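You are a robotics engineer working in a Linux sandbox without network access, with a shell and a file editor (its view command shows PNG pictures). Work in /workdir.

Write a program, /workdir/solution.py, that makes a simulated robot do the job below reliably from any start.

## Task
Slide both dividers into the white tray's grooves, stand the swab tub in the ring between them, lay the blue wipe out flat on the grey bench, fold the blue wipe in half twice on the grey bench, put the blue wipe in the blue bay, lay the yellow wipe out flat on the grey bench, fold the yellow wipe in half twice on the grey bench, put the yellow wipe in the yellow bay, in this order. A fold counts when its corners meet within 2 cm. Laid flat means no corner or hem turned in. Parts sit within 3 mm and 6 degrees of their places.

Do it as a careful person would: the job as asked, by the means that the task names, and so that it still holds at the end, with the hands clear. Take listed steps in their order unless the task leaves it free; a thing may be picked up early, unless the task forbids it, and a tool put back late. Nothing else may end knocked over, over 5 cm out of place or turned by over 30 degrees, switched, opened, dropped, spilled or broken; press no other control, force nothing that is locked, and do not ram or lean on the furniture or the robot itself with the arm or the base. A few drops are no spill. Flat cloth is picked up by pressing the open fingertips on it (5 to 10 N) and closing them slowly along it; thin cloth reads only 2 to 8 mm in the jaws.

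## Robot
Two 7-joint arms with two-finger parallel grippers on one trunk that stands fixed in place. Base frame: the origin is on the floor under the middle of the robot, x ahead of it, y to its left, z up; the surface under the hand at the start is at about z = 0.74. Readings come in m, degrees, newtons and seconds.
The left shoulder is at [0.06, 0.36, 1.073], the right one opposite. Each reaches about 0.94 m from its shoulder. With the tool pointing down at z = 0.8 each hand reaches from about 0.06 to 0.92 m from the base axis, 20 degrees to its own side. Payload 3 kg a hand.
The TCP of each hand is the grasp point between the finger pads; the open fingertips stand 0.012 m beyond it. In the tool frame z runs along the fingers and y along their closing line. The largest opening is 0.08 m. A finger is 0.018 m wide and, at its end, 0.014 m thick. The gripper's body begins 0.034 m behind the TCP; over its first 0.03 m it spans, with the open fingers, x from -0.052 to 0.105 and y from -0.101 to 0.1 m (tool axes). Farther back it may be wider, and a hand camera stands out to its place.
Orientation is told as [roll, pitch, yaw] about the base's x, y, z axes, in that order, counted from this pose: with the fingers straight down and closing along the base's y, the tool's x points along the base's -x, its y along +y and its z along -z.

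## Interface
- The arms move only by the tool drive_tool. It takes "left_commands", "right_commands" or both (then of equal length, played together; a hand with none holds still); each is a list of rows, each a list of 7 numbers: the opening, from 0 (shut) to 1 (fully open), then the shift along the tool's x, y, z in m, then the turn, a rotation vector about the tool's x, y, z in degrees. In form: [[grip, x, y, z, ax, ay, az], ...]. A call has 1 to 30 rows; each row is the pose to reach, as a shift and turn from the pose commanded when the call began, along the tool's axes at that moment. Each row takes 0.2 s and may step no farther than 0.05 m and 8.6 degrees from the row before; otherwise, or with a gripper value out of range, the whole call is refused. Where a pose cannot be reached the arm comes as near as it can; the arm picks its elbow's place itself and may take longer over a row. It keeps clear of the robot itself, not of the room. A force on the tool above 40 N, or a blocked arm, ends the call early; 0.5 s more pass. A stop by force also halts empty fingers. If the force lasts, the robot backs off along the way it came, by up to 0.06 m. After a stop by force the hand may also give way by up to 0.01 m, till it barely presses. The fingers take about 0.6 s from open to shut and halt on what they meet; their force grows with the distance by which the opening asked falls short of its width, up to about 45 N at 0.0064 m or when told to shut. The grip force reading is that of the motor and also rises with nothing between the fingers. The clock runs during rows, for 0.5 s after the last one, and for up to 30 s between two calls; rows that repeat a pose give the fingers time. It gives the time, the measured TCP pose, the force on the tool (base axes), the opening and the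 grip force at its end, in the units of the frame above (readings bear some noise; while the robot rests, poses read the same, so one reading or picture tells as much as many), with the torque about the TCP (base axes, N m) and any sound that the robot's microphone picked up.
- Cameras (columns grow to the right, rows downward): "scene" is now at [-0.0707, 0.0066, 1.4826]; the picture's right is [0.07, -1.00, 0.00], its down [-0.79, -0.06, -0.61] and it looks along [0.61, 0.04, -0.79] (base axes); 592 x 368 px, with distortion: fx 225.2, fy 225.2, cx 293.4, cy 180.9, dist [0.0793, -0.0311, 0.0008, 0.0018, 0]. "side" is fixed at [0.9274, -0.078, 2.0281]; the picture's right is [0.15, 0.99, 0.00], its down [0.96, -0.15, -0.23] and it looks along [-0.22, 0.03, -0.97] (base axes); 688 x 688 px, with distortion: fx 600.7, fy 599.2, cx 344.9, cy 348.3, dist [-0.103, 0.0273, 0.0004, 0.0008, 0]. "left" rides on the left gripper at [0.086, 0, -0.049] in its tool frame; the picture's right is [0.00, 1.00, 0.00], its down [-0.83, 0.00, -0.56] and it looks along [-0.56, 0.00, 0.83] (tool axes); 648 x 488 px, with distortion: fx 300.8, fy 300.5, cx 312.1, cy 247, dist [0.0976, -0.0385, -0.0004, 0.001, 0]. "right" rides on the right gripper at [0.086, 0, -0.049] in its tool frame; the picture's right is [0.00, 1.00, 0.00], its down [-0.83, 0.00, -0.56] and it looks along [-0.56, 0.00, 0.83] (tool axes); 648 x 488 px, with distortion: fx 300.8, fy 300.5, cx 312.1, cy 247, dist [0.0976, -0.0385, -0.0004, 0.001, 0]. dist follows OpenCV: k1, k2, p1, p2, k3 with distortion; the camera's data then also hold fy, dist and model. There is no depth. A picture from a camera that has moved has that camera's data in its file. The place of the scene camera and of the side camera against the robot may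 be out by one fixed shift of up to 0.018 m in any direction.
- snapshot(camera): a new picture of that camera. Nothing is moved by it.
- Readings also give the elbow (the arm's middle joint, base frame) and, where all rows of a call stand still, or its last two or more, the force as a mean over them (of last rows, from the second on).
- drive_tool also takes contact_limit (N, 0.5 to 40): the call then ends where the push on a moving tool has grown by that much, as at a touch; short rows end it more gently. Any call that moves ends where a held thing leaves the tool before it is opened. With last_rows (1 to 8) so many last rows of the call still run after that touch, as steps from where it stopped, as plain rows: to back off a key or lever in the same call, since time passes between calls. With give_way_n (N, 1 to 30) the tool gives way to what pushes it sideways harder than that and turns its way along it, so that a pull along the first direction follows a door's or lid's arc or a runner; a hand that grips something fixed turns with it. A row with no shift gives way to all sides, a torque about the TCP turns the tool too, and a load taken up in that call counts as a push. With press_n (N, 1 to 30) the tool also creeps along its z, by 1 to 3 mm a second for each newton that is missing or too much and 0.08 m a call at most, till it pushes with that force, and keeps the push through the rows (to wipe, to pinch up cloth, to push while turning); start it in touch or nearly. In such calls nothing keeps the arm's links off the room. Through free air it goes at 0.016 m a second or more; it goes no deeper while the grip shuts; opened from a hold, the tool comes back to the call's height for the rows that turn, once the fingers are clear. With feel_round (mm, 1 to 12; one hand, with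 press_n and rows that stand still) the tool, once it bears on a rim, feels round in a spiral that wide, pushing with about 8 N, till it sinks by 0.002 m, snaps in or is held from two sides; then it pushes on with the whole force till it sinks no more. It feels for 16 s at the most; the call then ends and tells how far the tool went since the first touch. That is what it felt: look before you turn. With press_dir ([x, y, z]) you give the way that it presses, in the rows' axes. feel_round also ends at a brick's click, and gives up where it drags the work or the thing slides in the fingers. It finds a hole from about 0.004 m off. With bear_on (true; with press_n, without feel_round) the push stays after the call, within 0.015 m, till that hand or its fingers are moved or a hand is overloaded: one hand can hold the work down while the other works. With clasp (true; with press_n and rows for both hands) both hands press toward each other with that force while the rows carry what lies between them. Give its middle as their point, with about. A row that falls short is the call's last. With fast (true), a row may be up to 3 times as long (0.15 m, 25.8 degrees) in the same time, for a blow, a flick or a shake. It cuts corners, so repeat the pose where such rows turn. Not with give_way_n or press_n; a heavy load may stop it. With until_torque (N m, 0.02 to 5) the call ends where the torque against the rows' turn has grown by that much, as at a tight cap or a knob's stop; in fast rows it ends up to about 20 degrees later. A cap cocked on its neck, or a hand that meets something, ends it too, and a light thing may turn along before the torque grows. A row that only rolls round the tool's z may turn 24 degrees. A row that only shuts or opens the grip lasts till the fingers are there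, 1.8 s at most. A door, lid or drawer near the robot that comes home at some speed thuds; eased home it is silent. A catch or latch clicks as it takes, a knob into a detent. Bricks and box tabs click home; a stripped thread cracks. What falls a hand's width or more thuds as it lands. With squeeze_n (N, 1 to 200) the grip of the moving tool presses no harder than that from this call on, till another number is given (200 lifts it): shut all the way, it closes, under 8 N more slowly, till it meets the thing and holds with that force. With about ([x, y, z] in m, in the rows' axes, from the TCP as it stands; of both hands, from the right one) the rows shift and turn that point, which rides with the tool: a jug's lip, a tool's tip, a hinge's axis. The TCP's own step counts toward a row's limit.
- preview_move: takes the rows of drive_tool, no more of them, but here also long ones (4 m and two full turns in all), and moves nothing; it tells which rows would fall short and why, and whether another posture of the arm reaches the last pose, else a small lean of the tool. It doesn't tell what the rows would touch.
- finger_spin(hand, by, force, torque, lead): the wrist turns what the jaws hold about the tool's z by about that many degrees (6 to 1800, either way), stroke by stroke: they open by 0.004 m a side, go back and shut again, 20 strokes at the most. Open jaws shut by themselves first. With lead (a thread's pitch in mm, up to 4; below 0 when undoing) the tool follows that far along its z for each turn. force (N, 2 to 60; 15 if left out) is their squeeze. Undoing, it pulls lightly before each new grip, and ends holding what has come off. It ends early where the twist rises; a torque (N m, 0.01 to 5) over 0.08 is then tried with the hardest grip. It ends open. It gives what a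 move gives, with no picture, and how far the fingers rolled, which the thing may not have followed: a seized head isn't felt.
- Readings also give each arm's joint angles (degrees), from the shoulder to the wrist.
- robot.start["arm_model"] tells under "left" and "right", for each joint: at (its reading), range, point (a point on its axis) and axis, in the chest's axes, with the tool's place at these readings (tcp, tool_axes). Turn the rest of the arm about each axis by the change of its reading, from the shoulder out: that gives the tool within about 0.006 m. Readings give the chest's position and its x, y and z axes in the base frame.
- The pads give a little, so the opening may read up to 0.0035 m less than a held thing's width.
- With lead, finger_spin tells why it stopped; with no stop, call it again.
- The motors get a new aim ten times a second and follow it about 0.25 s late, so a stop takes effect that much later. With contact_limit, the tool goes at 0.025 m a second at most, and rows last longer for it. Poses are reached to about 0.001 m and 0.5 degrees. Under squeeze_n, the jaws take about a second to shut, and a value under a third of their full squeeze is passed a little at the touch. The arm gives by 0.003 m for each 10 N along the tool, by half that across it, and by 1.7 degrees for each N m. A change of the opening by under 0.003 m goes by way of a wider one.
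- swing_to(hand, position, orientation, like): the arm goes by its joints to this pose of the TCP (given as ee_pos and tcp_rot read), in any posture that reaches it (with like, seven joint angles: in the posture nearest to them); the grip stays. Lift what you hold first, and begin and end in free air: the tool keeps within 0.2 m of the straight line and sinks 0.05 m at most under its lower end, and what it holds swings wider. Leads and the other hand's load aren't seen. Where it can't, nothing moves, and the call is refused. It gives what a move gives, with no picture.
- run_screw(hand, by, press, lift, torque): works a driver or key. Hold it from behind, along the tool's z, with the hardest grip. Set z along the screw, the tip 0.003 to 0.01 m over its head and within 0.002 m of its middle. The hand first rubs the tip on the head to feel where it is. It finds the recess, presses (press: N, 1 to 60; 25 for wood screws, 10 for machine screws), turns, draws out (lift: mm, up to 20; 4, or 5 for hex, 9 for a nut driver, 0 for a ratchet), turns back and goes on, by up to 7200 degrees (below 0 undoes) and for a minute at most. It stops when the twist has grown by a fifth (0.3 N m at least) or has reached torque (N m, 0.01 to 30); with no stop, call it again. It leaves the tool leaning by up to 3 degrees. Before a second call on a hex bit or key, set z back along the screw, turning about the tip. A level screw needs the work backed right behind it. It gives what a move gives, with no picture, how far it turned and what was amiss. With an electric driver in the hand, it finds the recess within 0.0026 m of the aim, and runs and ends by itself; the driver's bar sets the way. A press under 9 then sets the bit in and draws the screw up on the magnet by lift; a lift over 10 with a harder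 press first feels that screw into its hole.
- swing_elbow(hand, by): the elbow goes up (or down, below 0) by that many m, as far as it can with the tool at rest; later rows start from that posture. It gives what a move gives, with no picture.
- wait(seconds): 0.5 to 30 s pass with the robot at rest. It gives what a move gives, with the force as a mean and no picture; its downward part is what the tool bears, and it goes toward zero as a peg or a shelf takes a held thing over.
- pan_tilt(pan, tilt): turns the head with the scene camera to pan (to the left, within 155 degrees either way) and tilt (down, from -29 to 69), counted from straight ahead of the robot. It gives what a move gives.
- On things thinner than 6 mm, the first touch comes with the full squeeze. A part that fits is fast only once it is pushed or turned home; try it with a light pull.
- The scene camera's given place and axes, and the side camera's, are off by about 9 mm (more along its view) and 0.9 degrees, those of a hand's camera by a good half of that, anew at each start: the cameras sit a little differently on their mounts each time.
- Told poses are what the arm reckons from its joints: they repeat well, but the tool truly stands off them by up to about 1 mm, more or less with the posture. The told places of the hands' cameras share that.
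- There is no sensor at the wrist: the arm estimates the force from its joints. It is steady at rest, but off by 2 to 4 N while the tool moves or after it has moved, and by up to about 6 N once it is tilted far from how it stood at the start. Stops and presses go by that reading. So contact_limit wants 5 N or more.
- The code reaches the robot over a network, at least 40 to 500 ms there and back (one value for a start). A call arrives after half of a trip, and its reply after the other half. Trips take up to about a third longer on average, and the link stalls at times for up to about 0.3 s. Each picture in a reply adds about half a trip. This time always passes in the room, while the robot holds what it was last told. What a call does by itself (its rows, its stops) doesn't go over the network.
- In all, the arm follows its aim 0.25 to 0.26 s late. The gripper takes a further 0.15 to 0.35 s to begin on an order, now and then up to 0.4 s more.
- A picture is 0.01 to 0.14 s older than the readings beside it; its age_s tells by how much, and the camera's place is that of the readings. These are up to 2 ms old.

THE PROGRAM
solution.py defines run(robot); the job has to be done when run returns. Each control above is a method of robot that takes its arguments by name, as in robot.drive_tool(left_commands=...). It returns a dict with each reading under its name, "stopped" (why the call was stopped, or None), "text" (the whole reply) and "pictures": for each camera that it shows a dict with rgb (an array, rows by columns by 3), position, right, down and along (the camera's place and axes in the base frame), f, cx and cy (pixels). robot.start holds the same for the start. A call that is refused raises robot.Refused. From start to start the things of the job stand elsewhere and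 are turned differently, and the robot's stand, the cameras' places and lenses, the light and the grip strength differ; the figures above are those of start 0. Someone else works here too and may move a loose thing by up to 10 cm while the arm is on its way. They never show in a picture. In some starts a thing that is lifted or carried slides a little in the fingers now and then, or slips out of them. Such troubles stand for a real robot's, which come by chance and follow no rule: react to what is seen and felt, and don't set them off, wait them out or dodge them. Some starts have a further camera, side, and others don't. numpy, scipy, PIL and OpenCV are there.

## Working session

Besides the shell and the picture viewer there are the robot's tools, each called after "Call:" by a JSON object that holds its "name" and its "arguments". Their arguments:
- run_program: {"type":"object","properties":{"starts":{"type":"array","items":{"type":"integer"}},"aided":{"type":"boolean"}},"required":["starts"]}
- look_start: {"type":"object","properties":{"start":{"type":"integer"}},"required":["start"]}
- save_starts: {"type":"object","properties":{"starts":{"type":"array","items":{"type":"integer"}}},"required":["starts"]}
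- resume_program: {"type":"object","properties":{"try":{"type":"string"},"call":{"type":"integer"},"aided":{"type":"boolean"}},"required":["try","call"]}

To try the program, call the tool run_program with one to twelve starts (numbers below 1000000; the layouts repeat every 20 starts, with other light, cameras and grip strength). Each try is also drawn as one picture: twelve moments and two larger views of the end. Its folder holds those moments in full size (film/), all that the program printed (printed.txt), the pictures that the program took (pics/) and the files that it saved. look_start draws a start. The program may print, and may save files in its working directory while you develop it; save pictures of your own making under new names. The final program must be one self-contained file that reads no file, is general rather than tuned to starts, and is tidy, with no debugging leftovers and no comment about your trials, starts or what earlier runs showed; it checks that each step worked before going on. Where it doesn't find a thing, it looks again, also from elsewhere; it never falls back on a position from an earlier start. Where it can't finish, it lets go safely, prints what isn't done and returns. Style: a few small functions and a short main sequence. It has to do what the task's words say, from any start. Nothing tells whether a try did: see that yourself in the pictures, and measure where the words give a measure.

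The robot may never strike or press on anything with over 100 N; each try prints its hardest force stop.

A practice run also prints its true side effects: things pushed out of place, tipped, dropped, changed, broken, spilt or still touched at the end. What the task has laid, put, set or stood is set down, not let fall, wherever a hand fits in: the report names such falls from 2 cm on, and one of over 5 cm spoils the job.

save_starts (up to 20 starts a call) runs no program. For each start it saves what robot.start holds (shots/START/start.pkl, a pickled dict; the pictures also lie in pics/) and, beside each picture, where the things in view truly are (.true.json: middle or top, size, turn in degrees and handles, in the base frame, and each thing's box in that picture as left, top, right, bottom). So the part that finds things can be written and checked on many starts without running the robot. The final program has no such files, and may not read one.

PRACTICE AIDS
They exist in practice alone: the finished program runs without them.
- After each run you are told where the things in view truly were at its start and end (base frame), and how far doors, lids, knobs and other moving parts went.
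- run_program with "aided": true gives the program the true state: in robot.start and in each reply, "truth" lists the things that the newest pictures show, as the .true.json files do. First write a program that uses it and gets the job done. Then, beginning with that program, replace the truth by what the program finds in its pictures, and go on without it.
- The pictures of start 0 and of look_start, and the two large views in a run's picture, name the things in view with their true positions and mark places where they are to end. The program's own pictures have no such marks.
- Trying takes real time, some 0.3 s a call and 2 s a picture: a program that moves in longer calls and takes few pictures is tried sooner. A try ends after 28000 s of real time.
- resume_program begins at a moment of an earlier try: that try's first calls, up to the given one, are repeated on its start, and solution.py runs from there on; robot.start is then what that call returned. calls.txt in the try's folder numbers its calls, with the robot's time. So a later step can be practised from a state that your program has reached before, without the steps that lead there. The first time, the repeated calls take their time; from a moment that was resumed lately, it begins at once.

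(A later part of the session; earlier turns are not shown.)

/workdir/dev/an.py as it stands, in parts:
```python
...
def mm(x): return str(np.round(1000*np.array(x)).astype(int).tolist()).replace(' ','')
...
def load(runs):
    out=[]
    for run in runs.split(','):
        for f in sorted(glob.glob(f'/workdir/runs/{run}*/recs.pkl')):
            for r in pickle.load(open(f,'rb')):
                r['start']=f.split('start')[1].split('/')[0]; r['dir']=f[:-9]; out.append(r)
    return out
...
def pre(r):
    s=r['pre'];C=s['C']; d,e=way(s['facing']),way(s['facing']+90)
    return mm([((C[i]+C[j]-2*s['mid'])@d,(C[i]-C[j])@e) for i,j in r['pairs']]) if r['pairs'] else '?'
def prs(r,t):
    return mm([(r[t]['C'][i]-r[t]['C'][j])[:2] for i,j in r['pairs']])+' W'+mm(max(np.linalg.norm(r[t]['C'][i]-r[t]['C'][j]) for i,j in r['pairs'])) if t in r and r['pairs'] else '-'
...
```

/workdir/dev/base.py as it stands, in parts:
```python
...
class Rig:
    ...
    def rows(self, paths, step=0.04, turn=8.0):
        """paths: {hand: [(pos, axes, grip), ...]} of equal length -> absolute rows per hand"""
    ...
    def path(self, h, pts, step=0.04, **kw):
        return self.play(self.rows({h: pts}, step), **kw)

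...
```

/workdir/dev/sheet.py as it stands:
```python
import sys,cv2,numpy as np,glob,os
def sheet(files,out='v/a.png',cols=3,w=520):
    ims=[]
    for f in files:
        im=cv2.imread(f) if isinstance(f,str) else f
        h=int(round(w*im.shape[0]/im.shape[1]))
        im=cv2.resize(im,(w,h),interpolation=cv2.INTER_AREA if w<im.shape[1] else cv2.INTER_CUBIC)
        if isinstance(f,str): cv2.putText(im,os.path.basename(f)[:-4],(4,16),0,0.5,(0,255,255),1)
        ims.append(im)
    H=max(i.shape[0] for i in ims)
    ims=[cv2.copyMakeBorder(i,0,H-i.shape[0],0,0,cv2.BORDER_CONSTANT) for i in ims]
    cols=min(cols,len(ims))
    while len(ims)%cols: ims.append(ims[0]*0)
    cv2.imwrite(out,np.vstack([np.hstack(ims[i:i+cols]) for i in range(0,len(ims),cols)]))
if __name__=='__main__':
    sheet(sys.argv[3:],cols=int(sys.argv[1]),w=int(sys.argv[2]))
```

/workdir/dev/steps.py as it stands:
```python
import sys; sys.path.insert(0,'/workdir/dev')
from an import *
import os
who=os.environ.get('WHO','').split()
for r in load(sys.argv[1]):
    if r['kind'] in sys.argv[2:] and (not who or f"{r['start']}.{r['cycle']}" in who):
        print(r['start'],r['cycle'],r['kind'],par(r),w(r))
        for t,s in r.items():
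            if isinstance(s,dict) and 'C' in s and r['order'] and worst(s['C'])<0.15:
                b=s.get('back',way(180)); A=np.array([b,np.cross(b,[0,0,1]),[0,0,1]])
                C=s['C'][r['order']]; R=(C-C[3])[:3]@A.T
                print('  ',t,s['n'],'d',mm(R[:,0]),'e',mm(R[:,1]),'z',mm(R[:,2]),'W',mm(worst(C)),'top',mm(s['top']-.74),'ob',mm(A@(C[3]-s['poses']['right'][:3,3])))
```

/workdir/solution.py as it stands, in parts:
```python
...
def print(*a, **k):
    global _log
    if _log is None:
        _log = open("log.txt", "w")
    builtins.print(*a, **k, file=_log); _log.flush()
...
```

```bash
cd /workdir; python3 dev/an.py 042 F1 F2 tidy bay | sed 's/depth=//; s/slow=/s/; s/turn=//; s/end=//; s/op=//'
```

```text
== F1
100.0 30 w2.0,2.4 pre [[-7,1],[-3,-6]] -> [[-5,-9],[4,-1]] W10 top13
100.1 30 w2.0,2.4 pre [[-3,1],[-8,-5]] -> [[3,0],[3,3]] W4 top15
101.0 30 w2.0,2.2 pre [[-4,-6],[-4,-12]] -> [[0,-7],[2,-7]] W9 top12
101.1 30 w2.0,2.2 pre [[-4,1],[-6,1]] -> [[1,0],[1,4]] W5 top14
102.0 30 w2.2,2.2 pre [[-8,1],[-9,-9]] -> [[4,-12],[-5,-11]] W13 top11
102.1 30 w1.8,2.2 pre [[-10,1],[-11,-10]] -> [[-7,-11],[-6,-8]] W15 top13
103.0 30 w2.2,2.2 pre [[-5,22],[-6,11]] -> [[4,7],[-1,11]] W13 top13
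103.1 30 w2.2,2.4 pre [[-7,2],[-6,2]] -> [[0,1],[0,4]] W4 top12
104.0 30 w2.1,2.1 pre [[-10,4],[-13,0]] -> [[5,-11],[-28,-9]] W30 top13
104.1 30 w2.3,2.3 pre [[-7,1],[-13,3]] -> [[1,1],[1,6]] W6 top12
105.0 30 w1.7,2.3 pre [[-10,0],[-7,-5]] -> [[49,-14],[3,-18]] W51 top23
105.1 30 w2.0,2.3 pre [[-7,4],[-5,4]] -> [[2,0],[1,5]] W6 top11
106.0 30 w2.3,2.3 pre [[-6,-2],[-3,-6]] -> [[2,-5],[3,-2]] W6 top13
106.1 30 w2.3,2.3 pre [[-4,4],[-6,1]] -> [[2,3],[3,5]] W7 top12
107.0 30 w8.6,2.2 pre [[-11,-3],[-8,-6]] -> [[-7,-22],[-37,-21]] W43 top13
107.1 30 w1.9,1.9 pre [[-9,2],[-8,2]] -> [[1,-1],[2,3]] W4 top12
108.0 30 w2.2,2.4 pre [[-6,-5],[-9,-10]] -> [[1,-5],[1,-5]] W7 top11
108.1 30 w2.2,9.7 pre [[-7,0],[-9,-3]] -> [[3,-11],[-26,-9]] W28 top13
109.0 30 w2.3,2.3 pre [[-9,5],[-4,0]] -> [[2,3],[1,2]] W5 top15
109.1 30 w2.3,2.3 pre [[-11,-5],[-4,3]] -> [[4,-9],[0,-1]] W12 top14
111.0 30 w2.0,2.0 pre [[-3,3],[-5,3]] -> [[1,2],[0,3]] W8 top13
111.1 30 w2.4,2.0 pre [[0,6],[-6,2]] -> [[3,1],[1,5]] W6 top13
113.0 30 w2.2,1.8 pre [[-6,-9],[-9,-12]] -> [[1,-13],[-4,-10]] W14 top24
113.1 30 w2.5,2.2 pre [[-9,3],[-10,0]] -> [[0,0],[1,5]] W5 top18
== F2
103.0 64 -90 tilt w3.8,3.8/3.8,3.8 pre [[-10,0],[8,5]] hang[-4,14,3] held[-17,5,0] -> d[-2,13,3] e[8,11,7] z[9,3,2] W17 top16 [134,123,121,128]
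106.1 64 -90 tilt w4.2,3.8/3.8,3.8 pre [[-4,1],[4,2]] hang[-1,12,2] held[-11,8,0] -> d[0,14,1] e[6,15,5] z[6,0,3] W21 top19 [133,125,122,126]
101.1 64 -90 up w4.0,3.7/3.7,3.3 pre [[-1,-2],[4,-2]] hang[-1,8,8] held[-10,8,11] -> d[1,16,14] e[8,12,13] z[4,-1,-2] W20 top24 [129,126,127,130]
105.0 64 -90 up w4.3,3.8/3.8,3.8 pre [[7,0],[-27,45]] hang[7,-4,25] held[-3,-10,23] -> d[12,1,29] e[-1,8,42] z[2,1,0] W51 top25 [131,133,123,135]
107.1 64 -90 up w3.8,4.5/3.8,4.2 pre [[1,0],[3,0]] hang[4,19,7] held[-4,19,8] -> d[9,25,7] e[11,22,8] z[3,-2,2] W33 top21 [137,124,123,133]
109.1 64 -90 up w4.6,4.2/4.2,4.2 pre [[7,2],[-2,5]] hang[7,17,18] held[-8,6,16] -> d[16,23,24] e[7,8,10] z[16,1,0] W26 top20 [126,124,128,132]
107.0 64 90 tilt w3.5,3.8/3.5,3.5 pre [[-19,-29],[19,1]] hang[-13,16,-8] held[-22,7,-8] -> d[-3,25,-8] e[23,29,31] z[7,0,0] W38 top23 [134,131,136,141]
111.0 64 90 tilt w7.1,6.1/6.5,3.7 pre [[5,0],[0,2]] hang[15,16,7] held[0,6,5] -> d[11,11,8] e[1,-3,-1] z[7,4,1] W13 top21 [123,125,124,121]
105.1 64 90 up w8.4,3.8/5.8,3.8 pre [[7,0],[2,2]] hang[12,15,11] held[5,10,8] -> d[14,16,9] e[-3,-5,-2] z[3,1,1] W17 top17 [124,122,124,125]
109.0 64 90 up w4.6,4.9/4.6,4.2 pre [[7,0],[3,0]] hang[15,17,18] held[3,9,15] -> d[14,16,17] e[-8,-12,-10] z[6,2,0] W20 top26 [128,127,126,129]
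104.1 68 -90 tilt w3.8,6.5/3.6,5.1 pre [[2,-1],[10,-2]] hang[7,25,0] held[0,23,0] -> d[8,28,1] e[11,19,2] z[3,-2,2] W34 top16 [140,122,123,136]
113.0 68 -90 tilt w3.6,6.8/3.6,4.0 pre [[15,3],[-8,7]] hang[11,14,16] held[2,10,16] -> d[12,15,17] e[5,17,4] z[6,2,1] W23 top25 [131,124,117,126]
113.1 68 -90 tilt w3.6,4.3/3.6,4.0 pre [[2,-2],[6,-1]] hang[12,29,4] held[0,19,2] -> d[14,27,3] e[18,23,4] z[4,-1,3] W35 top15 [137,121,121,143]
100.0 68 -90 up w3.6,4.4/3.6,4.0 pre [[9,6],[0,-3]] hang[16,20,19] held[2,10,18] -> d[23,27,27] e[-4,2,-1] z[2,1,-2] W27 top26 [125,125,125,123]
102.1 68 -90 up w3.1,7.5/3.1,7.3 pre [[15,-4],[-4,-3]] hang[16,16,17] held[9,14,16] -> d[24,23,23] e[12,12,3] z[4,2,1] W27 top19 [130,121,117,131]
103.1 68 -90 up w3.5,4.6/3.5,4.6 pre [[-1,-1],[3,-1]] hang[-4,4,2] held[-14,0,0] -> d[-1,7,2] e[6,4,0] z[4,1,1] W9 top20 [118,123,123,127]
106.0 68 -90 up w3.8,4.9/3.4,4.9 pre [[2,0],[-5,-1]] hang[5,12,13] held[2,10,14] -> d[15,16,17] e[14,22,9] z[5,1,0] W27 top33 [122,123,110,136]
108.1 68 -90 up w3.7,4.6/3.7,4.3 pre [[14,-21],[-7,8]] hang[18,11,14] held[14,12,15] -> d[27,19,17] e[32,3,7] z[-1,-1,-2] W42 top18 [136,119,119,137]
104.0 68 90 tilt w4.0,3.6/4.0,3.6 pre [[-4,-19],[16,13]] hang[-10,5,6] held[-23,2,1] -> d[-9,6,4] e[29,21,24] z[6,1,0] W31 top17 [134,128,122,129]
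108.0 68 90 tilt w11.8,4.0/11.3,3.9 pre [[0,1],[9,1]] hang[-2,15,-1] held[-11,8,-2] -> d[-1,15,0] e[-4,-13,-2] z[8,2,2] W20 top20 [127,125,127,134]
100.1 68 90 up w4.4,4.0/4.4,4.0 pre [[5,4],[0,3]] hang[6,7,4] held[-9,-3,4] -> d[7,8,7] e[-2,-4,-1] z[4,2,0] W9 top20 [126,125,124,121]
101.0 68 90 up w3.7,3.3/3.7,3.3 pre [[-5,3],[10,1]] hang[1,18,-2] held[-10,10,-4] -> d[20,29,1] e[-14,-16,-5] z[7,0,5] W33 top16 [136,122,122,136]
102.0 68 90 up w4.2,4.4/4.0,4.2 pre [[-7,-8],[15,1]] hang[-12,6,3] held[-24,2,1] -> d[-3,8,1] e[18,14,-3] z[3,0,1] W21 top17 [142,133,119,127]
111.1 68 90 up w5.8,3.7/5.4,3.7 pre [[6,-1],[1,2]] hang[0,11,10] held[-7,6,5] -> d[-3,11,8] e[9,-2,1] z[3,3,2] W18 top22 [130,122,122,118]
== tidy
102.0 20 s0 w64.9/0.0 d[11,16,-1] e[15,4,-3] z[3,0,1] W21 -> d[15,5,-4] e[-13,-16,1] z[2,0,1] W23 top14 [144,133,120,125]
102.1 20 s0 w5.3/4.4 d[8,8,14] e[25,25,18] z[4,2,1] W27 -> d[11,7,8] e[-4,-1,-14] z[6,0,0] W16 top23 [122,122,122,112]
111.0 20 s0 w5.1/5.1 d[8,6,5] e[-7,-10,-6] z[7,4,1] W13 -> d[0,1,-1] e[7,9,1] z[12,9,8] W14 top19 [125,124,122,116]
113.0 20 s0 w4.0/4.0 d[5,-1,9] e[12,23,15] z[6,2,1] W23 -> d[3,-5,8] e[-4,9,7] z[8,4,2] W16 top27 [134,129,113,104]
113.1 20 s0 w1.4/1.4 d[-3,3,-1] e[23,35,5] z[4,-1,3] W35 -> d[-135,-147,1] e[4,13,-1] z[-7,-5,2] W149 top34 [81,142,106,111]
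100.1 20 s1 w5.6/5.6 d[4,3,4] e[-6,-8,-6] z[4,2,0] W9 -> d[-179,-7,-2] e[129,13,2] z[74,21,5] W233 top75 [129,141,175,267]
101.0 20 s1 w2.9/2.6 d[4,9,-3] e[-24,-32,-4] z[7,0,5] W33 -> d[13,16,3] e[11,3,7] z[4,0,0] W18 top22 [110,126,127,126]
103.0 20 s1 w3.5/3.5 d[-7,1,-3] e[4,17,7] z[9,3,2] W17 -> d[-6,1,1] e[-7,-1,-2] z[7,5,2] W11 top12 [123,124,123,123]
106.1 20 s1 w4.6/4.6 d[-4,-1,-3] e[4,21,4] z[6,0,3] W21 -> d[-1,2,-1] e[3,12,5] z[6,-2,0] W13 top16 [126,125,124,123]
107.0 20 s1 w2.9/2.9 d[14,38,16] e[18,3,28] z[7,0,0] W38 -> d[71,93,23] e[74,50,-15] z[12,0,0] W105 top33 [135,112,139,135]
109.0 20 s1 w4.6/4.6 d[4,3,5] e[-16,-20,-19] z[6,2,0] W20 -> d[1,1,2] e[-3,-9,-12] z[9,3,1] W12 top20 [124,124,127,131]
100.0 28 s0 w4.4/4.4 d[19,18,20] e[13,21,18] z[2,1,-2] W27 -> d[12,17,8] e[76,11,14] z[62,8,-2] W99 top73 [96,138,96,139]
103.1 28 s0 w14.3/5.9 d[-5,2,1] e[4,8,1] z[4,1,1] W9 -> d[0,2,2] e[-4,-2,-1] z[8,5,3] W9 top18 [118,125,121,120]
104.1 28 s0 w4.6/4.6 d[-2,6,-1] e[13,33,2] z[3,-2,2] W34 -> d[10,11,4] e[-18,0,-10] z[4,0,3] W21 top32 [128,127,123,97]
108.0 28 s0 w5.4/5.4 d[-4,1,-1] e[-2,-20,-1] z[8,2,2] W20 -> d[1,6,1] e[5,-7,-2] z[8,3,1] W14 top17 [122,124,127,127]
109.1 28 s0 w53.2/5.3 d[6,11,10] e[16,22,24] z[16,1,0] W26 -> d[2,10,8] e[-4,1,3] z[13,5,3] W14 top18 [127,127,126,116]
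101.1 28 s1 w4.4/4.4 d[-5,3,1] e[6,20,19] z[4,-1,-2] W20 -> d[3,8,6] e[-1,6,7] z[6,-1,-2] W12 top20 [129,126,121,120]
104.0 28 s1 w5.1/5.1 d[14,19,20] e[27,11,14] z[6,1,0] W31 -> d[30,35,32] e[31,21,28] z[4,0,0] W43 top17 [127,127,123,128]
105.0 28 s1 w2.3/2.3 d[9,-5,-9] e[8,6,50] z[2,1,0] W51 -> d[-6,-25,-9] e[-13,-52,-11] z[2,2,2] W58 top32 [121,137,117,118]
105.1 28 s1 w6.7/6.7 d[8,8,5] e[-12,-15,-8] z[3,1,1] W17 -> d[4,3,0] e[-4,-8,-10] z[10,9,7] W13 top19 [124,124,122,121]
106.0 28 s1 w5.3/5.3 d[1,-4,6] e[21,27,18] z[5,1,0] W27 -> d[13,9,11] e[3,5,1] z[6,1,0] W14 top24 [111,126,120,121]
107.1 28 s1 w3.5/3.5 d[-1,2,-1] e[14,33,11] z[3,-2,2] W33 -> d[-33,6,6] e[17,22,6] z[25,-4,0] W49 top30 [111,126,124,127]
108.1 28 s1 w3.1/3.0 d[-4,11,7] e[42,16,17] z[-1,-1,-2] W42 -> d[-2,16,8] e[23,6,8] z[2,-2,-2] W25 top24 [129,125,119,102]
111.1 28 s1 w28.6/4.1 d[4,6,6] e[8,-9,-5] z[3,3,2] W18 -> d[6,8,6] e[7,2,3] z[10,7,5] W13 top24 [119,129,122,110]
== bay
100.0 18 s0 w0.0/0.0 d[12,17,8] e[76,11,14] z[62,8,-2] W99 -> d[-64,-8,-13] e[57,21,12] z[-1,2,-1] W86 top28 [115,115,115,115]
103.0 18 s0 w3.8/3.8 d[-6,1,1] e[-7,-1,-2] z[7,5,2] W11 -> d[-6,1,1] e[-7,4,4] z[8,6,2] W14 top17 [128,125,120,123]
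104.0 18 s0 w50.0/0.0 d[30,35,32] e[31,21,28] z[4,0,0] W43 -> d[29,34,31] e[31,22,27] z[4,0,0] W43 top17 [116,116,116,116]
105.1 18 s0 w5.5/5.5 d[4,3,0] e[-4,-8,-10] z[10,9,7] W13 -> d[16,13,10] e[2,1,-3] z[3,1,1] W17 top24 [125,130,133,117]
111.1 18 s0 w4.4/4.4 d[6,8,6] e[7,2,3] z[10,7,5] W13 -> d[11,11,9] e[6,3,5] z[7,4,2] W14 top28 [124,126,131,116]
113.0 18 s0 w3.2/3.2 d[3,-5,8] e[-4,9,7] z[8,4,2] W16 -> d[1,-3,13] e[-14,-1,-6] z[9,5,3] W17 top30 [123,141,131,109]
101.0 18 s1 w4.4/4.4 d[13,16,3] e[11,3,7] z[4,0,0] W18 -> d[-15,13,-18] e[-24,-2,-32] z[221,43,-7] W228 top247 [135,112,155,107]
102.0 18 s1 w3.7/3.7 d[15,5,-4] e[-13,-16,1] z[2,0,1] W23 -> d[-33,-34,-3] e[-83,-85,-47] z[11,1,0] W91 top35 [115,158,127,118]
102.1 18 s1 w16.9/6.4 d[11,7,8] e[-4,-1,-14] z[6,0,0] W16 -> d[8,7,8] e[-1,-1,-14] z[7,0,2] W17 top25 [120,128,127,117]
104.1 18 s1 w4.6/4.6 d[10,11,4] e[-18,0,-10] z[4,0,3] W21 -> d[22,6,9] e[-16,-10,-13] z[0,0,2] W27 top28 [122,127,129,121]
106.0 18 s1 w6.5/6.5 d[13,9,11] e[3,5,1] z[6,1,0] W14 -> d[24,21,24] e[-2,-2,-9] z[5,0,0] W25 top28 [121,129,135,118]
106.1 18 s1 w4.9/4.9 d[-1,2,-1] e[3,12,5] z[6,-2,0] W13 -> d[-48,7,-5] e[-1,6,6] z[16,-2,0] W58 top23 [130,127,132,120]
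107.0 18 s1 w1.9/1.9 d[71,93,23] e[74,50,-15] z[12,0,0] W105 -> d[6,55,29] e[-3,27,43] z[87,45,40] W87 top248 [109,148,161,148]
108.0 18 s1 w5.1/5.1 d[1,6,1] e[5,-7,-2] z[8,3,1] W14 -> d[4,8,1] e[6,-8,0] z[7,5,1] W15 top22 [121,125,127,130]
109.0 18 s1 w4.6/4.6 d[1,1,2] e[-3,-9,-12] z[9,3,1] W12 -> d[-19,-4,-2] e[-40,-10,4] z[200,-22,-31] W236 top247 [106,97,116,157]
100.1 25 s0 w4.4/4.4 d[-179,-7,-2] e[129,13,2] z[74,21,5] W233 -> d[30,-6,-10] e[13,1,3] z[22,181,183] W183 top263 [184,137,176,134]
108.1 25 s0 w4.8/4.8 d[-2,16,8] e[23,6,8] z[2,-2,-2] W25 -> d[6,23,5] e[16,3,11] z[1,-1,-1] W23 top28 [132,126,134,115]
113.1 25 s0 w8.6/8.3 d[-135,-147,1] e[4,13,-1] z[-7,-5,2] W149 -> d[-22,-21,5] e[-12,-20,12] z[-179,-174,28] W210 top270 [261,164,86,140]
101.1 25 s1 w5.7/5.7 d[3,8,6] e[-1,6,7] z[6,-1,-2] W12 -> d[-13,4,2] e[-1,6,6] z[28,0,-3] W35 top36 [128,125,130,129]
103.1 25 s1 w6.5/6.5 d[0,2,2] e[-4,-2,-1] z[8,5,3] W9 -> d[-2,2,1] e[-9,-6,-1] z[12,4,2] W15 top24 [126,126,122,120]
105.0 25 s1 w4.9/4.9 d[-6,-25,-9] e[-13,-52,-11] z[2,2,2] W58 -> d[4,-28,-11] e[16,-25,9] z[7,4,5] W51 top34 [120,135,121,119]
107.1 25 s1 w4.2/4.2 d[-33,6,6] e[17,22,6] z[25,-4,0] W49 -> d[-37,7,4] e[28,20,4] z[24,-1,3] W52 top33 [117,127,116,131]
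109.1 25 s1 w5.7/5.3 d[2,10,8] e[-4,1,3] z[13,5,3] W14 -> d[12,14,15] e[-8,-3,-1] z[6,2,1] W16 top20 [135,123,125,123]
111.0 25 s1 w5.4/5.4 d[0,1,-1] e[7,9,1] z[12,9,8] W14 -> d[22,8,36] e[-59,-14,-19] z[213,11,-15] W232 top244 [107,160,91,133]
```

```bash
cd /workdir && WHO="100.1 105.1 106.0 106.1 109.0 111.0 101.1 109.1" python3 dev/steps.py 042 tidy bay | grep -v "post\|held" | cut -c1-110
```

```text
100 1 tidy depth=20 slow=1 5.6/5.6
   pre 352 d [4,3,4] e [-6,-8,-6] z [4,2,0] W 9 top 20 ob [403,210,-79]
   shut 361 d [1,2,4] e [-9,-1,-1] z [25,15,5] W 27 top 29 ob [6,-1,-10]
   open 368 d [-14,6,6] e [1,-6,-7] z [54,21,13] W 56 top 55 ob [11,-3,-57]
   dab0 371 d [-44,-1,-1] e [21,4,3] z [44,11,5] W 66 top 45 ob [39,-21,-48]
   dab1 374 d [-27,-1,-1] e [21,6,3] z [70,10,5] W 78 top 71 ob [21,-22,-74]
100 1 bay depth=25 slow=0 4.4/4.4
   open 399 d [-29,4,4] e [81,23,8] z [-19,17,18] W 89 top 64 ob [18,-9,-28]
   dab0 402 d [-23,1,-1] e [88,11,8] z [-16,18,19] W 92 top 61 ob [21,-10,-27]
   dab1 405 d [-40,1,-1] e [94,17,15] z [0,60,61] W 108 top 88 ob [20,-16,-69]
101 1 tidy depth=28 slow=1 4.4/4.4
   pre 282 d [-5,3,1] e [6,20,19] z [4,-1,-2] W 20 top 24 ob [-119,307,-77]
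   shut 291 d [5,12,6] e [-1,2,2] z [17,3,-10] W 27 top 40 ob [1,-2,0]
   open 298 d [3,8,5] e [0,6,6] z [9,0,-4] W 15 top 23 ob [9,1,-48]
   dab0 301 d [2,8,6] e [-1,6,7] z [6,0,-1] W 11 top 20 ob [26,1,-45]
   dab1 304 d [3,8,6] e [-1,6,7] z [6,-1,-2] W 12 top 20 ob [8,2,-71]
101 1 bay depth=25 slow=1 5.7/5.7
   pre 307 d [3,8,6] e [-1,6,7] z [6,-1,-2] W 12 top 20 ob [-233,-218,-79]
   shut 316 d [-9,3,-3] e [8,8,3] z [31,20,7] W 33 top 34 ob [16,-3,-9]
   open 326 d [-20,4,-1] e [-4,1,1] z [56,18,8] W 60 top 63 ob [19,6,-52]
   dab0 329 d [-45,4,1] e [-5,6,6] z [38,1,-4] W 63 top 47 ob [33,8,-40]
   dab1 332 d [-13,4,2] e [-1,6,6] z [28,0,-3] W 35 top 36 ob [14,8,-66]
105 1 tidy depth=28 slow=1 6.7/6.7
   pre 230 d [8,8,5] e [-12,-15,-8] z [3,1,1] W 17 top 17 ob [398,213,-79]
   shut 239 d [10,4,-5] e [5,2,3] z [29,12,19] W 31 top 35 ob [12,-3,-12]
   open 246 d [1,1,-7] e [1,-6,-7] z [32,20,19] W 32 top 40 ob [21,2,-57]
   dab0 249 d [4,4,1] e [-4,-9,-11] z [11,10,8] W 14 top 19 ob [38,3,-47]
   dab1 252 d [4,3,0] e [-4,-8,-10] z [10,9,7] W 13 top 19 ob [19,3,-73]
105 1 bay depth=18 slow=0 5.5/5.5
   pre 255 d [4,3,0] e [-4,-8,-10] z [10,9,7] W 13 top 19 ob [304,-301,-78]
   shut 263 d [13,9,2] e [-3,-4,-2] z [17,12,11] W 21 top 30 ob [1,1,-12]
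   open 273 d [15,11,4] e [-8,-8,-8] z [14,8,9] W 22 top 30 ob [2,3,-54]
   dab0 276 d [16,13,10] e [2,1,-3] z [4,2,1] W 17 top 24 ob [18,-4,-44]
   dab1 279 d [16,13,10] e [2,1,-3] z [3,1,1] W 17 top 24 ob [1,-2,-69]
106 0 tidy depth=28 slow=1 5.3/5.3
   pre 96 d [1,-4,6] e [21,27,18] z [5,1,0] W 27 top 33 ob [-126,310,-80]
   shut 105 d [5,2,9] e [10,2,0] z [21,8,6] W 24 top 32 ob [4,0,-11]
   open 112 d [13,7,9] e [4,6,4] z [21,8,5] W 25 top 32 ob [3,-1,-56]
   dab0 115 d [12,9,11] e [4,5,1] z [6,1,0] W 14 top 25 ob [20,0,-48]
   dab1 118 d [13,9,11] e [3,5,1] z [6,1,0] W 14 top 24 ob [3,-1,-73]
106 0 bay depth=18 slow=1 6.5/6.5
   pre 121 d [13,9,11] e [3,5,1] z [6,1,0] W 14 top 24 ob [-238,-219,-79]
   shut 130 d [16,11,14] e [2,1,-2] z [10,4,1] W 19 top 34 ob [-2,-1,-10]
   open 139 d [22,17,19] e [2,3,-1] z [14,6,1] W 26 top 36 ob [-2,0,-54]
   dab0 142 d [23,22,23] e [-2,-2,-9] z [5,0,0] W 25 top 29 ob [15,5,-44]
   dab1 145 d [24,21,24] e [-2,-2,-9] z [5,0,0] W 25 top 28 ob [-2,3,-69]
106 1 tidy depth=20 slow=1 4.6/4.6
   pre 245 d [-4,-1,-3] e [4,21,4] z [6,0,3] W 21 top 19 ob [-130,302,-77]
   shut 254 d [-3,-1,-5] e [2,1,1] z [19,-2,-3] W 22 top 34 ob [4,0,-5]
   open 261 d [-2,-1,-3] e [5,8,6] z [13,-4,-2] W 17 top 24 ob [9,-3,-53]
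   dab0 264 d [-1,2,-1] e [3,12,5] z [7,-2,0] W 13 top 16 ob [24,-3,-46]
   dab1 267 d [-1,2,-1] e [3,12,5] z [6,-2,0] W 13 top 16 ob [7,-3,-71]
106 1 bay depth=18 slow=1 4.9/4.9
   pre 270 d [-1,2,-1] e [3,12,5] z [6,-2,0] W 13 top 16 ob [-235,-221,-75]
   shut 279 d [1,3,-4] e [0,2,1] z [15,1,-5] W 21 top 38 ob [7,-1,-4]
   open 289 d [-20,3,-5] e [14,8,8] z [48,-1,-4] W 54 top 59 ob [16,-11,-48]
   dab0 292 d [-49,6,-5] e [-2,6,6] z [15,-1,-1] W 58 top 22 ob [27,-6,-42]
   dab1 295 d [-48,7,-5] e [-1,6,6] z [16,-2,0] W 58 top 23 ob [9,-7,-67]
109 0 tidy depth=20 slow=1 4.6/4.6
   pre 132 d [4,3,5] e [-16,-20,-19] z [6,2,0] W 20 top 26 ob [404,219,-78]
   shut 141 d [10,6,6] e [-2,-2,0] z [20,4,0] W 22 top 30 ob [0,1,-12]
   open 148 d [3,2,3] e [1,-4,-6] z [24,15,10] W 24 top 26 ob [10,1,-58]
   dab0 151 d [2,1,1] e [-2,-8,-11] z [10,3,1] W 13 top 20 ob [27,5,-48]
   dab1 154 d [1,1,2] e [-3,-9,-12] z [9,3,1] W 12 top 20 ob [10,6,-73]
109 0 bay depth=18 slow=1 4.6/4.6
   pre 157 d [1,1,2] e [-3,-9,-12] z [9,3,1] W 12 top 20 ob [293,-298,-78]
   shut 166 d [10,6,9] e [2,-1,1] z [21,10,10] W 23 top 29 ob [1,-1,-11]
   open 175 d [0,1,4] e [-3,-4,-5] z [37,14,12] W 37 top 50 ob [11,0,-53]
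   dab0 178 d [-20,-1,1] e [-6,-1,-2] z [30,10,9] W 36 top 44 ob [30,-3,-44]
   dab1 181 d [-4,-1,-1] e [-1,-1,-2] z [49,9,7] W 49 top 66 ob [14,-5,-69]
109 1 tidy depth=28 slow=0 53.2/5.3
   pre 264 d [6,11,10] e [16,22,24] z [16,1,0] W 26 top 20 ob [-130,299,-79]
   shut 272 d [-1,7,7] e [-3,8,11] z [22,6,3] W 25 top 25 ob [10,-4,-9]
   open 279 d [-19,9,8] e [1,-5,3] z [63,26,23] W 66 top 64 ob [11,-2,-58]
   dab0 282 d [-4,9,8] e [-3,1,2] z [27,9,7] W 27 top 28 ob [30,-6,-48]
   dab1 285 d [2,10,8] e [-4,1,3] z [13,5,3] W 14 top 18 ob [12,-6,-73]
109 1 bay depth=25 slow=1 5.7/5.3
   pre 288 d [2,10,8] e [-4,1,3] z [13,5,3] W 14 top 18 ob [-228,-225,-80]
   shut 297 d [15,16,18] e [-3,-2,0] z [25,15,14] W 29 top 38 ob [0,0,-11]
   open 307 d [14,14,16] e [-7,0,-1] z [21,12,8] W 26 top 32 ob [8,-5,-53]
   dab0 310 d [11,13,13] e [-8,-2,-1] z [8,2,2] W 15 top 20 ob [29,-6,-44]
   dab1 313 d [12,14,15] e [-8,-3,-1] z [6,2,1] W 16 top 20 ob [10,-7,-70]
111 0 tidy depth=20 slow=0 5.1/5.1
   pre 109 d [8,6,5] e [-7,-10,-6] z [7,4,1] W 13 top 21 ob [379,235,-79]
   shut 117 d [3,1,1] e [-7,-1,1] z [34,26,22] W 35 top 38 ob [1,2,-10]
   open 124 d [1,2,1] e [6,9,2] z [25,20,17] W 26 top 26 ob [13,6,-58]
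   dab0 127 d [0,1,-2] e [7,9,1] z [13,10,9] W 15 top 19 ob [32,8,-48]
   dab1 130 d [0,1,-1] e [7,9,1] z [12,9,8] W 14 top 19 ob [14,8,-73]
111 0 bay depth=25 slow=1 5.4/5.4
   pre 133 d [0,1,-1] e [7,9,1] z [12,9,8] W 14 top 19 ob [297,-295,-80]
   shut 142 d [16,13,16] e [-3,4,-2] z [29,18,12] W 33 top 33 ob [-1,2,-11]
   open 151 d [-1,6,11] e [1,4,-7] z [45,9,10] W 45 top 51 ob [9,3,-53]
   dab0 154 d [-20,1,6] e [-1,6,-8] z [30,6,10] W 36 top 39 ob [28,2,-44]
   dab1 157 d [0,2,8] e [-4,5,-9] z [54,6,8] W 54 top 64 ob [9,4,-69]
```

```bash
cd /workdir && TOP=100 python3 dev/pics.py 042 F2 hang:right,down:right,open:right,post:left 4 440 103.1 107.1 100.0 106.0
```

```text
(no output)
```

View /workdir/v/a.png

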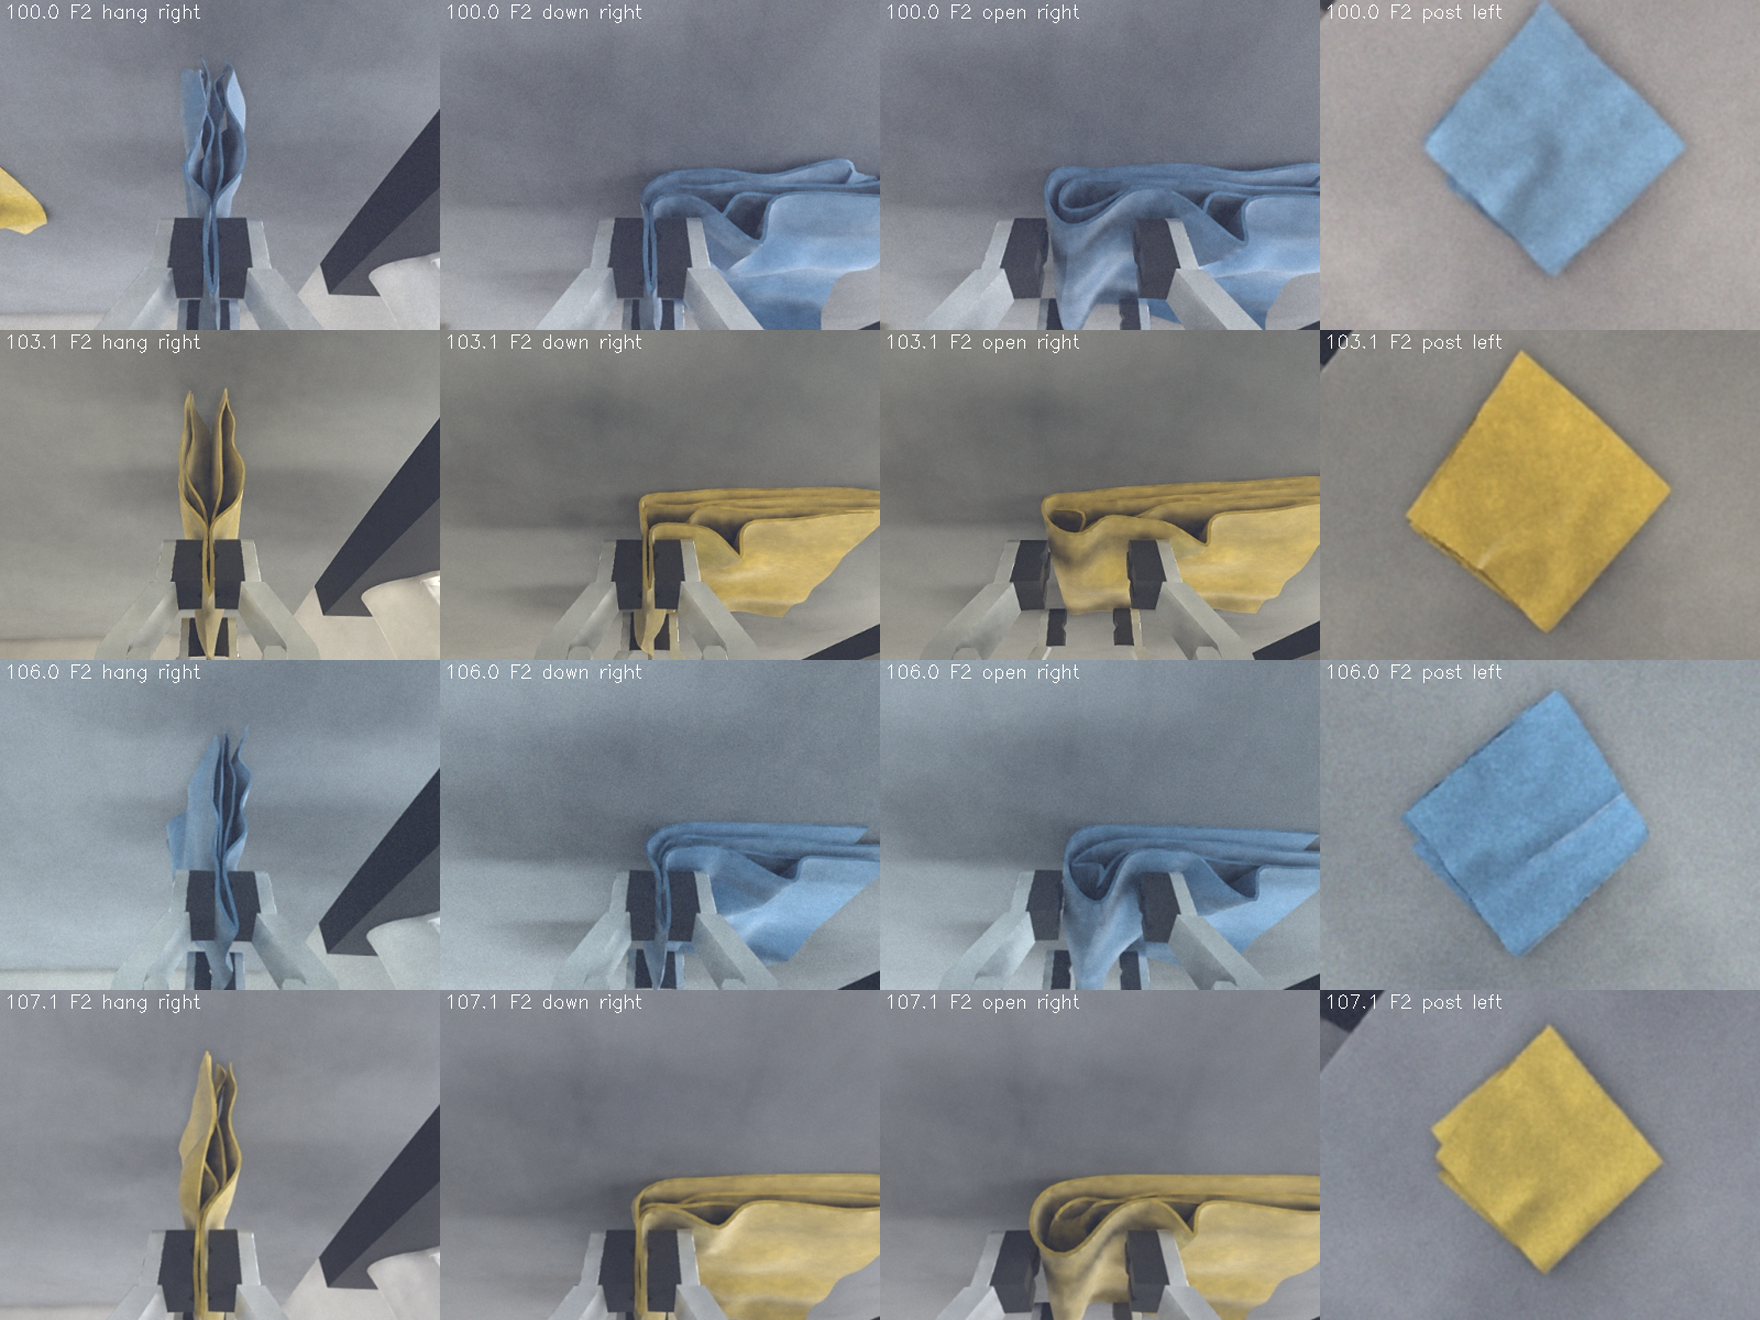

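```bash
cd /workdir && grep -h "middle = middle" runs/037_start80/solution.py runs/034_start60/solution.py; cat > dev/t5.py <<'E'
import sys; sys.path.insert(0,'/workdir/dev')
from an import *
R=load(sys.argv[1]); rows=[]
for r,n in zip(R,R[1:]):
    if r['kind']=='F1' and 'post' in r:
        s=r['pre'];C=s['C'];q=s['quad']
        ang=int(round(np.degrees(np.arctan2(*(C[1]-C[0])[1::-1]))/90)*90)%360
        up=int(np.sign(np.cross(C[1]-C[0],C[3]-C[0])[2]))
        t=f"{ang} {up} {r['start']}{r['colour'][0]} err{mm((q.mean(0)-C.mean(0))[:2])} {pre(r)} {prs(r,'post')}"
        if n['kind']=='F2' and 'hang' in n and n['order']: t+=f" | {pre(n)} {mm(n['hang']['poses']['right'][2,3]-n['hang']['C'][n['order'],2])}"
        rows.append((ang%180,r['colour'],ang,t))
for r in sorted(rows): print(r[-1])
E
python3 dev/t5.py 037,042
```

```text
    middle = middle - 0.0015 * way(0)
    middle = middle + (-0.001) * way(0)
    middle = middle - 0.0015 * way(0)
    middle = middle - 0.001 * way(0)
0 1 87b err[1,0] [[1,4],[0,-1]] [[3,2],[1,2]] W6 | [[-1,-1],[2,-1]] [108,114,113,111]
0 1 89b err[0,2] [[5,26],[-1,0]] [[13,16],[-1,6]] W22 | [[-10,-3],[13,11]] [97,112,104,108]
0 1 90b err[1,1] [[-1,8],[2,7]] [[1,4],[1,7]] W8 | [[-9,0],[3,0]] [98,114,113,110]
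180 -1 100b err[2,-1] [[-7,1],[-3,-6]] [[-5,-9],[4,-1]] W10 | [[9,6],[0,-3]] [108,112,111,92]
180 1 103b err[2,-1] [[-5,22],[-6,11]] [[4,7],[-1,11]] W13 | [[-10,0],[8,5]] [106,124,113,110]
180 1 104b err[5,1] [[-10,4],[-13,0]] [[5,-11],[-28,-9]] W30 | [[-4,-19],[16,13]] [98,113,114,108]
180 1 109b err[3,-2] [[-9,5],[-4,0]] [[2,3],[1,2]] W5 | [[7,0],[3,0]] [111,113,114,96]
180 1 111b err[1,2] [[-3,3],[-5,3]] [[1,2],[0,3]] W8 | [[5,0],[0,2]] [111,112,103,96]
180 1 81b err[0,0] [[6,-1],[1,0]] [[50,45],[1,5]] W67 | [[-7,3],[46,52]] [109,115,110,111]
180 1 85b err[0,-2] [[6,3],[1,4]] [[4,8],[11,10]] W16 | [[-16,2],[3,-6]] [100,113,114,111]
180 1 86b err[-2,1] [[8,2],[4,4]] [[15,2],[4,2]] W15 | [[-6,-6],[-4,6]] [108,110,112,100]
0 1 100y err[2,-1] [[-3,1],[-8,-5]] [[3,0],[3,3]] W4 | [[5,4],[0,3]] [111,112,109,105]
0 1 101y err[2,-1] [[-4,1],[-6,1]] [[1,0],[1,4]] W5 | [[-1,-2],[4,-2]] [104,113,113,105]
0 1 103y err[3,0] [[-7,2],[-6,2]] [[0,1],[0,4]] W4 | [[-1,-1],[3,-1]] [106,114,112,110]
0 1 104y err[5,2] [[-7,1],[-13,3]] [[1,1],[1,6]] W6 | [[2,-1],[10,-2]] [107,125,100,100]
0 1 105y err[3,1] [[-7,4],[-5,4]] [[2,0],[1,5]] W6 | [[7,0],[2,2]] [110,113,109,98]
0 1 106y err[2,0] [[-4,4],[-6,1]] [[2,3],[3,5]] W7 | [[-4,1],[4,2]] [109,122,112,110]
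0 1 107y err[4,0] [[-9,2],[-8,2]] [[1,-1],[2,3]] W4 | [[1,0],[3,0]] [107,122,110,103]
0 1 108y err[4,-1] [[-7,0],[-9,-3]] [[3,-11],[-26,-9]] W28 | [[14,-21],[-7,8]] [117,110,113,99]
0 1 111y err[1,3] [[0,6],[-6,2]] [[3,1],[1,5]] W6 | [[6,-1],[1,2]] [103,114,113,103]
0 1 113y err[4,-1] [[-9,3],[-10,0]] [[0,0],[1,5]] W5 | [[2,-2],[6,-1]] [107,124,99,95]
0 1 81y err[2,0] [[0,1],[-3,1]] [[2,0],[1,4]] W5 | [[-3,-2],[0,-1]] [109,115,114,111]
0 1 83y err[1,2] [[-1,3],[1,2]] [[1,-1],[1,3]] W4 | [[-6,2],[-3,2]] [99,110,111,109]
0 1 84y err[0,-1] [[7,-1],[0,-1]] [[5,-2],[3,2]] W5 | [[-7,-4],[-8,-1]] [105,111,112,108]
0 1 85y err[0,-1] [[3,3],[2,2]] [[2,2],[1,5]] W6 | [[-10,-2],[-3,-1]] [94,113,110,110]
0 1 86y err[0,2] [[4,4],[3,4]] [[3,1],[3,5]] W6 | [[-9,-1],[-3,-1]] [96,117,114,111]
0 1 87y err[2,-2] [[-2,5],[-1,5]] [[2,2],[2,7]] W8 | [[-8,0],[1,0]] [94,113,114,111]
0 1 90y err[1,1] [[0,4],[1,4]] [[3,1],[1,5]] W5 | [[-7,0],[-2,1]] [107,114,114,112]
0 1 93y err[2,1] [[-3,5],[0,3]] [[2,0],[1,3]] W5 | [[-6,-1],[-2,1]] [108,114,115,112]
90 1 102b err[4,1] [[-8,1],[-9,-9]] [[4,-12],[-5,-11]] W13 | [[-7,-8],[15,1]] [96,114,111,108]
270 1 101b err[1,-2] [[-4,-6],[-4,-12]] [[0,-7],[2,-7]] W9 | [[-5,3],[10,1]] [110,127,107,109]
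270 1 105b err[4,1] [[-10,0],[-7,-5]] [[49,-14],[3,-18]] W51 | [[7,0],[-27,45]] [107,96,125,100]
270 1 106b err[2,-2] [[-6,-2],[-3,-6]] [[2,-5],[3,-2]] W6 | [[2,0],[-5,-1]] [106,113,114,101]
270 1 107b err[4,-1] [[-11,-3],[-8,-6]] [[-7,-22],[-37,-21]] W43 | [[-19,-29],[19,1]] [94,123,99,107]
270 1 108b err[3,-1] [[-6,-5],[-9,-10]] [[1,-5],[1,-5]] W7 | [[0,1],[9,1]] [112,129,113,114]
270 1 113b err[3,0] [[-6,-9],[-9,-12]] [[1,-13],[-4,-10]] W14 | [[15,3],[-8,7]] [109,112,114,98]
270 1 82b err[2,-2] [[0,-11],[-3,-11]] [[0,-10],[2,-4]] W11 | [[5,3],[-7,0]] [106,105,126,107]
270 1 83b err[1,2] [[-1,-5],[4,-9]] [[2,-8],[2,-6]] W10 | [[2,4],[-12,4]] [110,111,127,111]
270 1 84b err[-1,-2] [[6,-7],[2,-11]] [[6,-7],[4,-5]] W11 | [[0,-1],[-13,2]] [112,113,125,109]
270 1 88b err[-1,0] [[6,-5],[4,-9]] [[18,-7],[17,-8]] W20 | [[0,-2],[-15,-1]] [114,112,127,112]
270 1 93b err[2,1] [[-1,-7],[0,-11]] [[2,-9],[2,-7]] W10 | [[3,2],[-11,1]] [109,110,126,110]
90 1 109y err[3,-2] [[-11,-5],[-4,3]] [[4,-9],[0,-1]] W12 | [[7,2],[-2,5]] [104,114,115,97]
270 1 102y err[5,0] [[-10,1],[-11,-10]] [[-7,-11],[-6,-8]] W15 | [[15,-4],[-4,-3]] [110,110,111,94]
```

```bash
cd /workdir && grep -h "flat?" runs/037_start89/events.txt runs/042_start103/events.txt runs/037_start81/events.txt; for d in runs/042_start*; do awk -v s=${d##*start} '/^CYCLE/{printf "\n%s:", s} /see#/{if ($4>0.27 && !($4>0.45&&$4<0.56&&f)) printf " %s", substr($4,2); if ($4>0.9) f=1} /^CYCLE/{f=0} /^(fetch|scrape|shake|missed)/{printf " %s", substr($1,1,2)}' $d/events.txt; done; echo; python3 dev/pics.py 037,042 F1 pre:left,post:left 4 440 89.0 103.0 81.0 105.0
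```

```text
    flat? 0.968 [244,237,244,236] [344,335] 5 [4,0,1,8]
    flat? 0.973 [237,241,243,243] [348,334] 5 [2,1,2,8]
    flat? 0.973 [236,242,244,243] [347,335] 6 [2,0,3,9]
    flat? 0.979 [240,243,243,240] [334,349] 5 [1,3,8,3]
    flat? 0.966 [244,230,245,243] [347,334] 5 [5,6,3,5]
    flat? 0.956 [239,232,244,241] [347,329] 3 [2,3,1,5]
    flat? 0.947 [252,242,218,241] [327,345] 6 [4,6,1,5]
    flat? 0.992 [241,244,242,246] [344,344] 4 [1,1,6,4]
    flat? 0.991 [241,244,246,241] [340,347] 3 [1,2,2,5]
    flat? 0.931 [253,241,213,239] [320,347] 6 [3,8,2,6]
    flat? 0.994 [242,245,241,246] [344,345] 4 [2,1,5,3]

100: .31 fe .43 fe .43 sh .35 sc .36 sc .37 sh sc .28 sc .31 sc .33 sc .34 sh .57 sc .79 sc .90 sc .98 sc .98
100: .44 fe .86 sc .99 .37
101: .33 fe .65 sc .96 sc .00 .28
101: .39 fe .80 sc .86 sc .00
102: .37 fe .45 sc .51 sc .94 sc .98 .28 .28
102: .45 fe .85 sc .93 sc .97
103: .32 fe .68 sc .96
103: .44 fe .83 sc .95 sc .99
104: .35 fe .53 sc .57 sc .61 sc .73 sc .87 sc .96 sc .99 mi
104: .42 fe .77 sc .79 sc .99 mi .28
105: .36 fe .40 sc .81 sc .99 .28
105: .40 fe .79 sc .96 sc .99
106: .35 fe .37 sc .78 sc .98
106: .38 fe .79 sc .80 sc .81 sc .84 sc .99
107: .36 fe .41 sc .66 sc .99 mi .30
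107: .41 fe .80 sc .85 sc .00 .28
108: .35 fe .64 sc .95 sc .99
108: .41 fe .81 sc .85 sc .00 mi
109: .34 fe .34 sh .42 sc .45 sc .66 sc .94 sc .01
109: .40 fe .80 sc .97 sc .01
111: .30 fe .43 sc .62 sc .94 sc .98
111: .35 fe .77 sc .91 sc .98
113: .33 fe .65 sc .94 sc .99
113: .41 fe .81 sc .87 sc .99 .28
```

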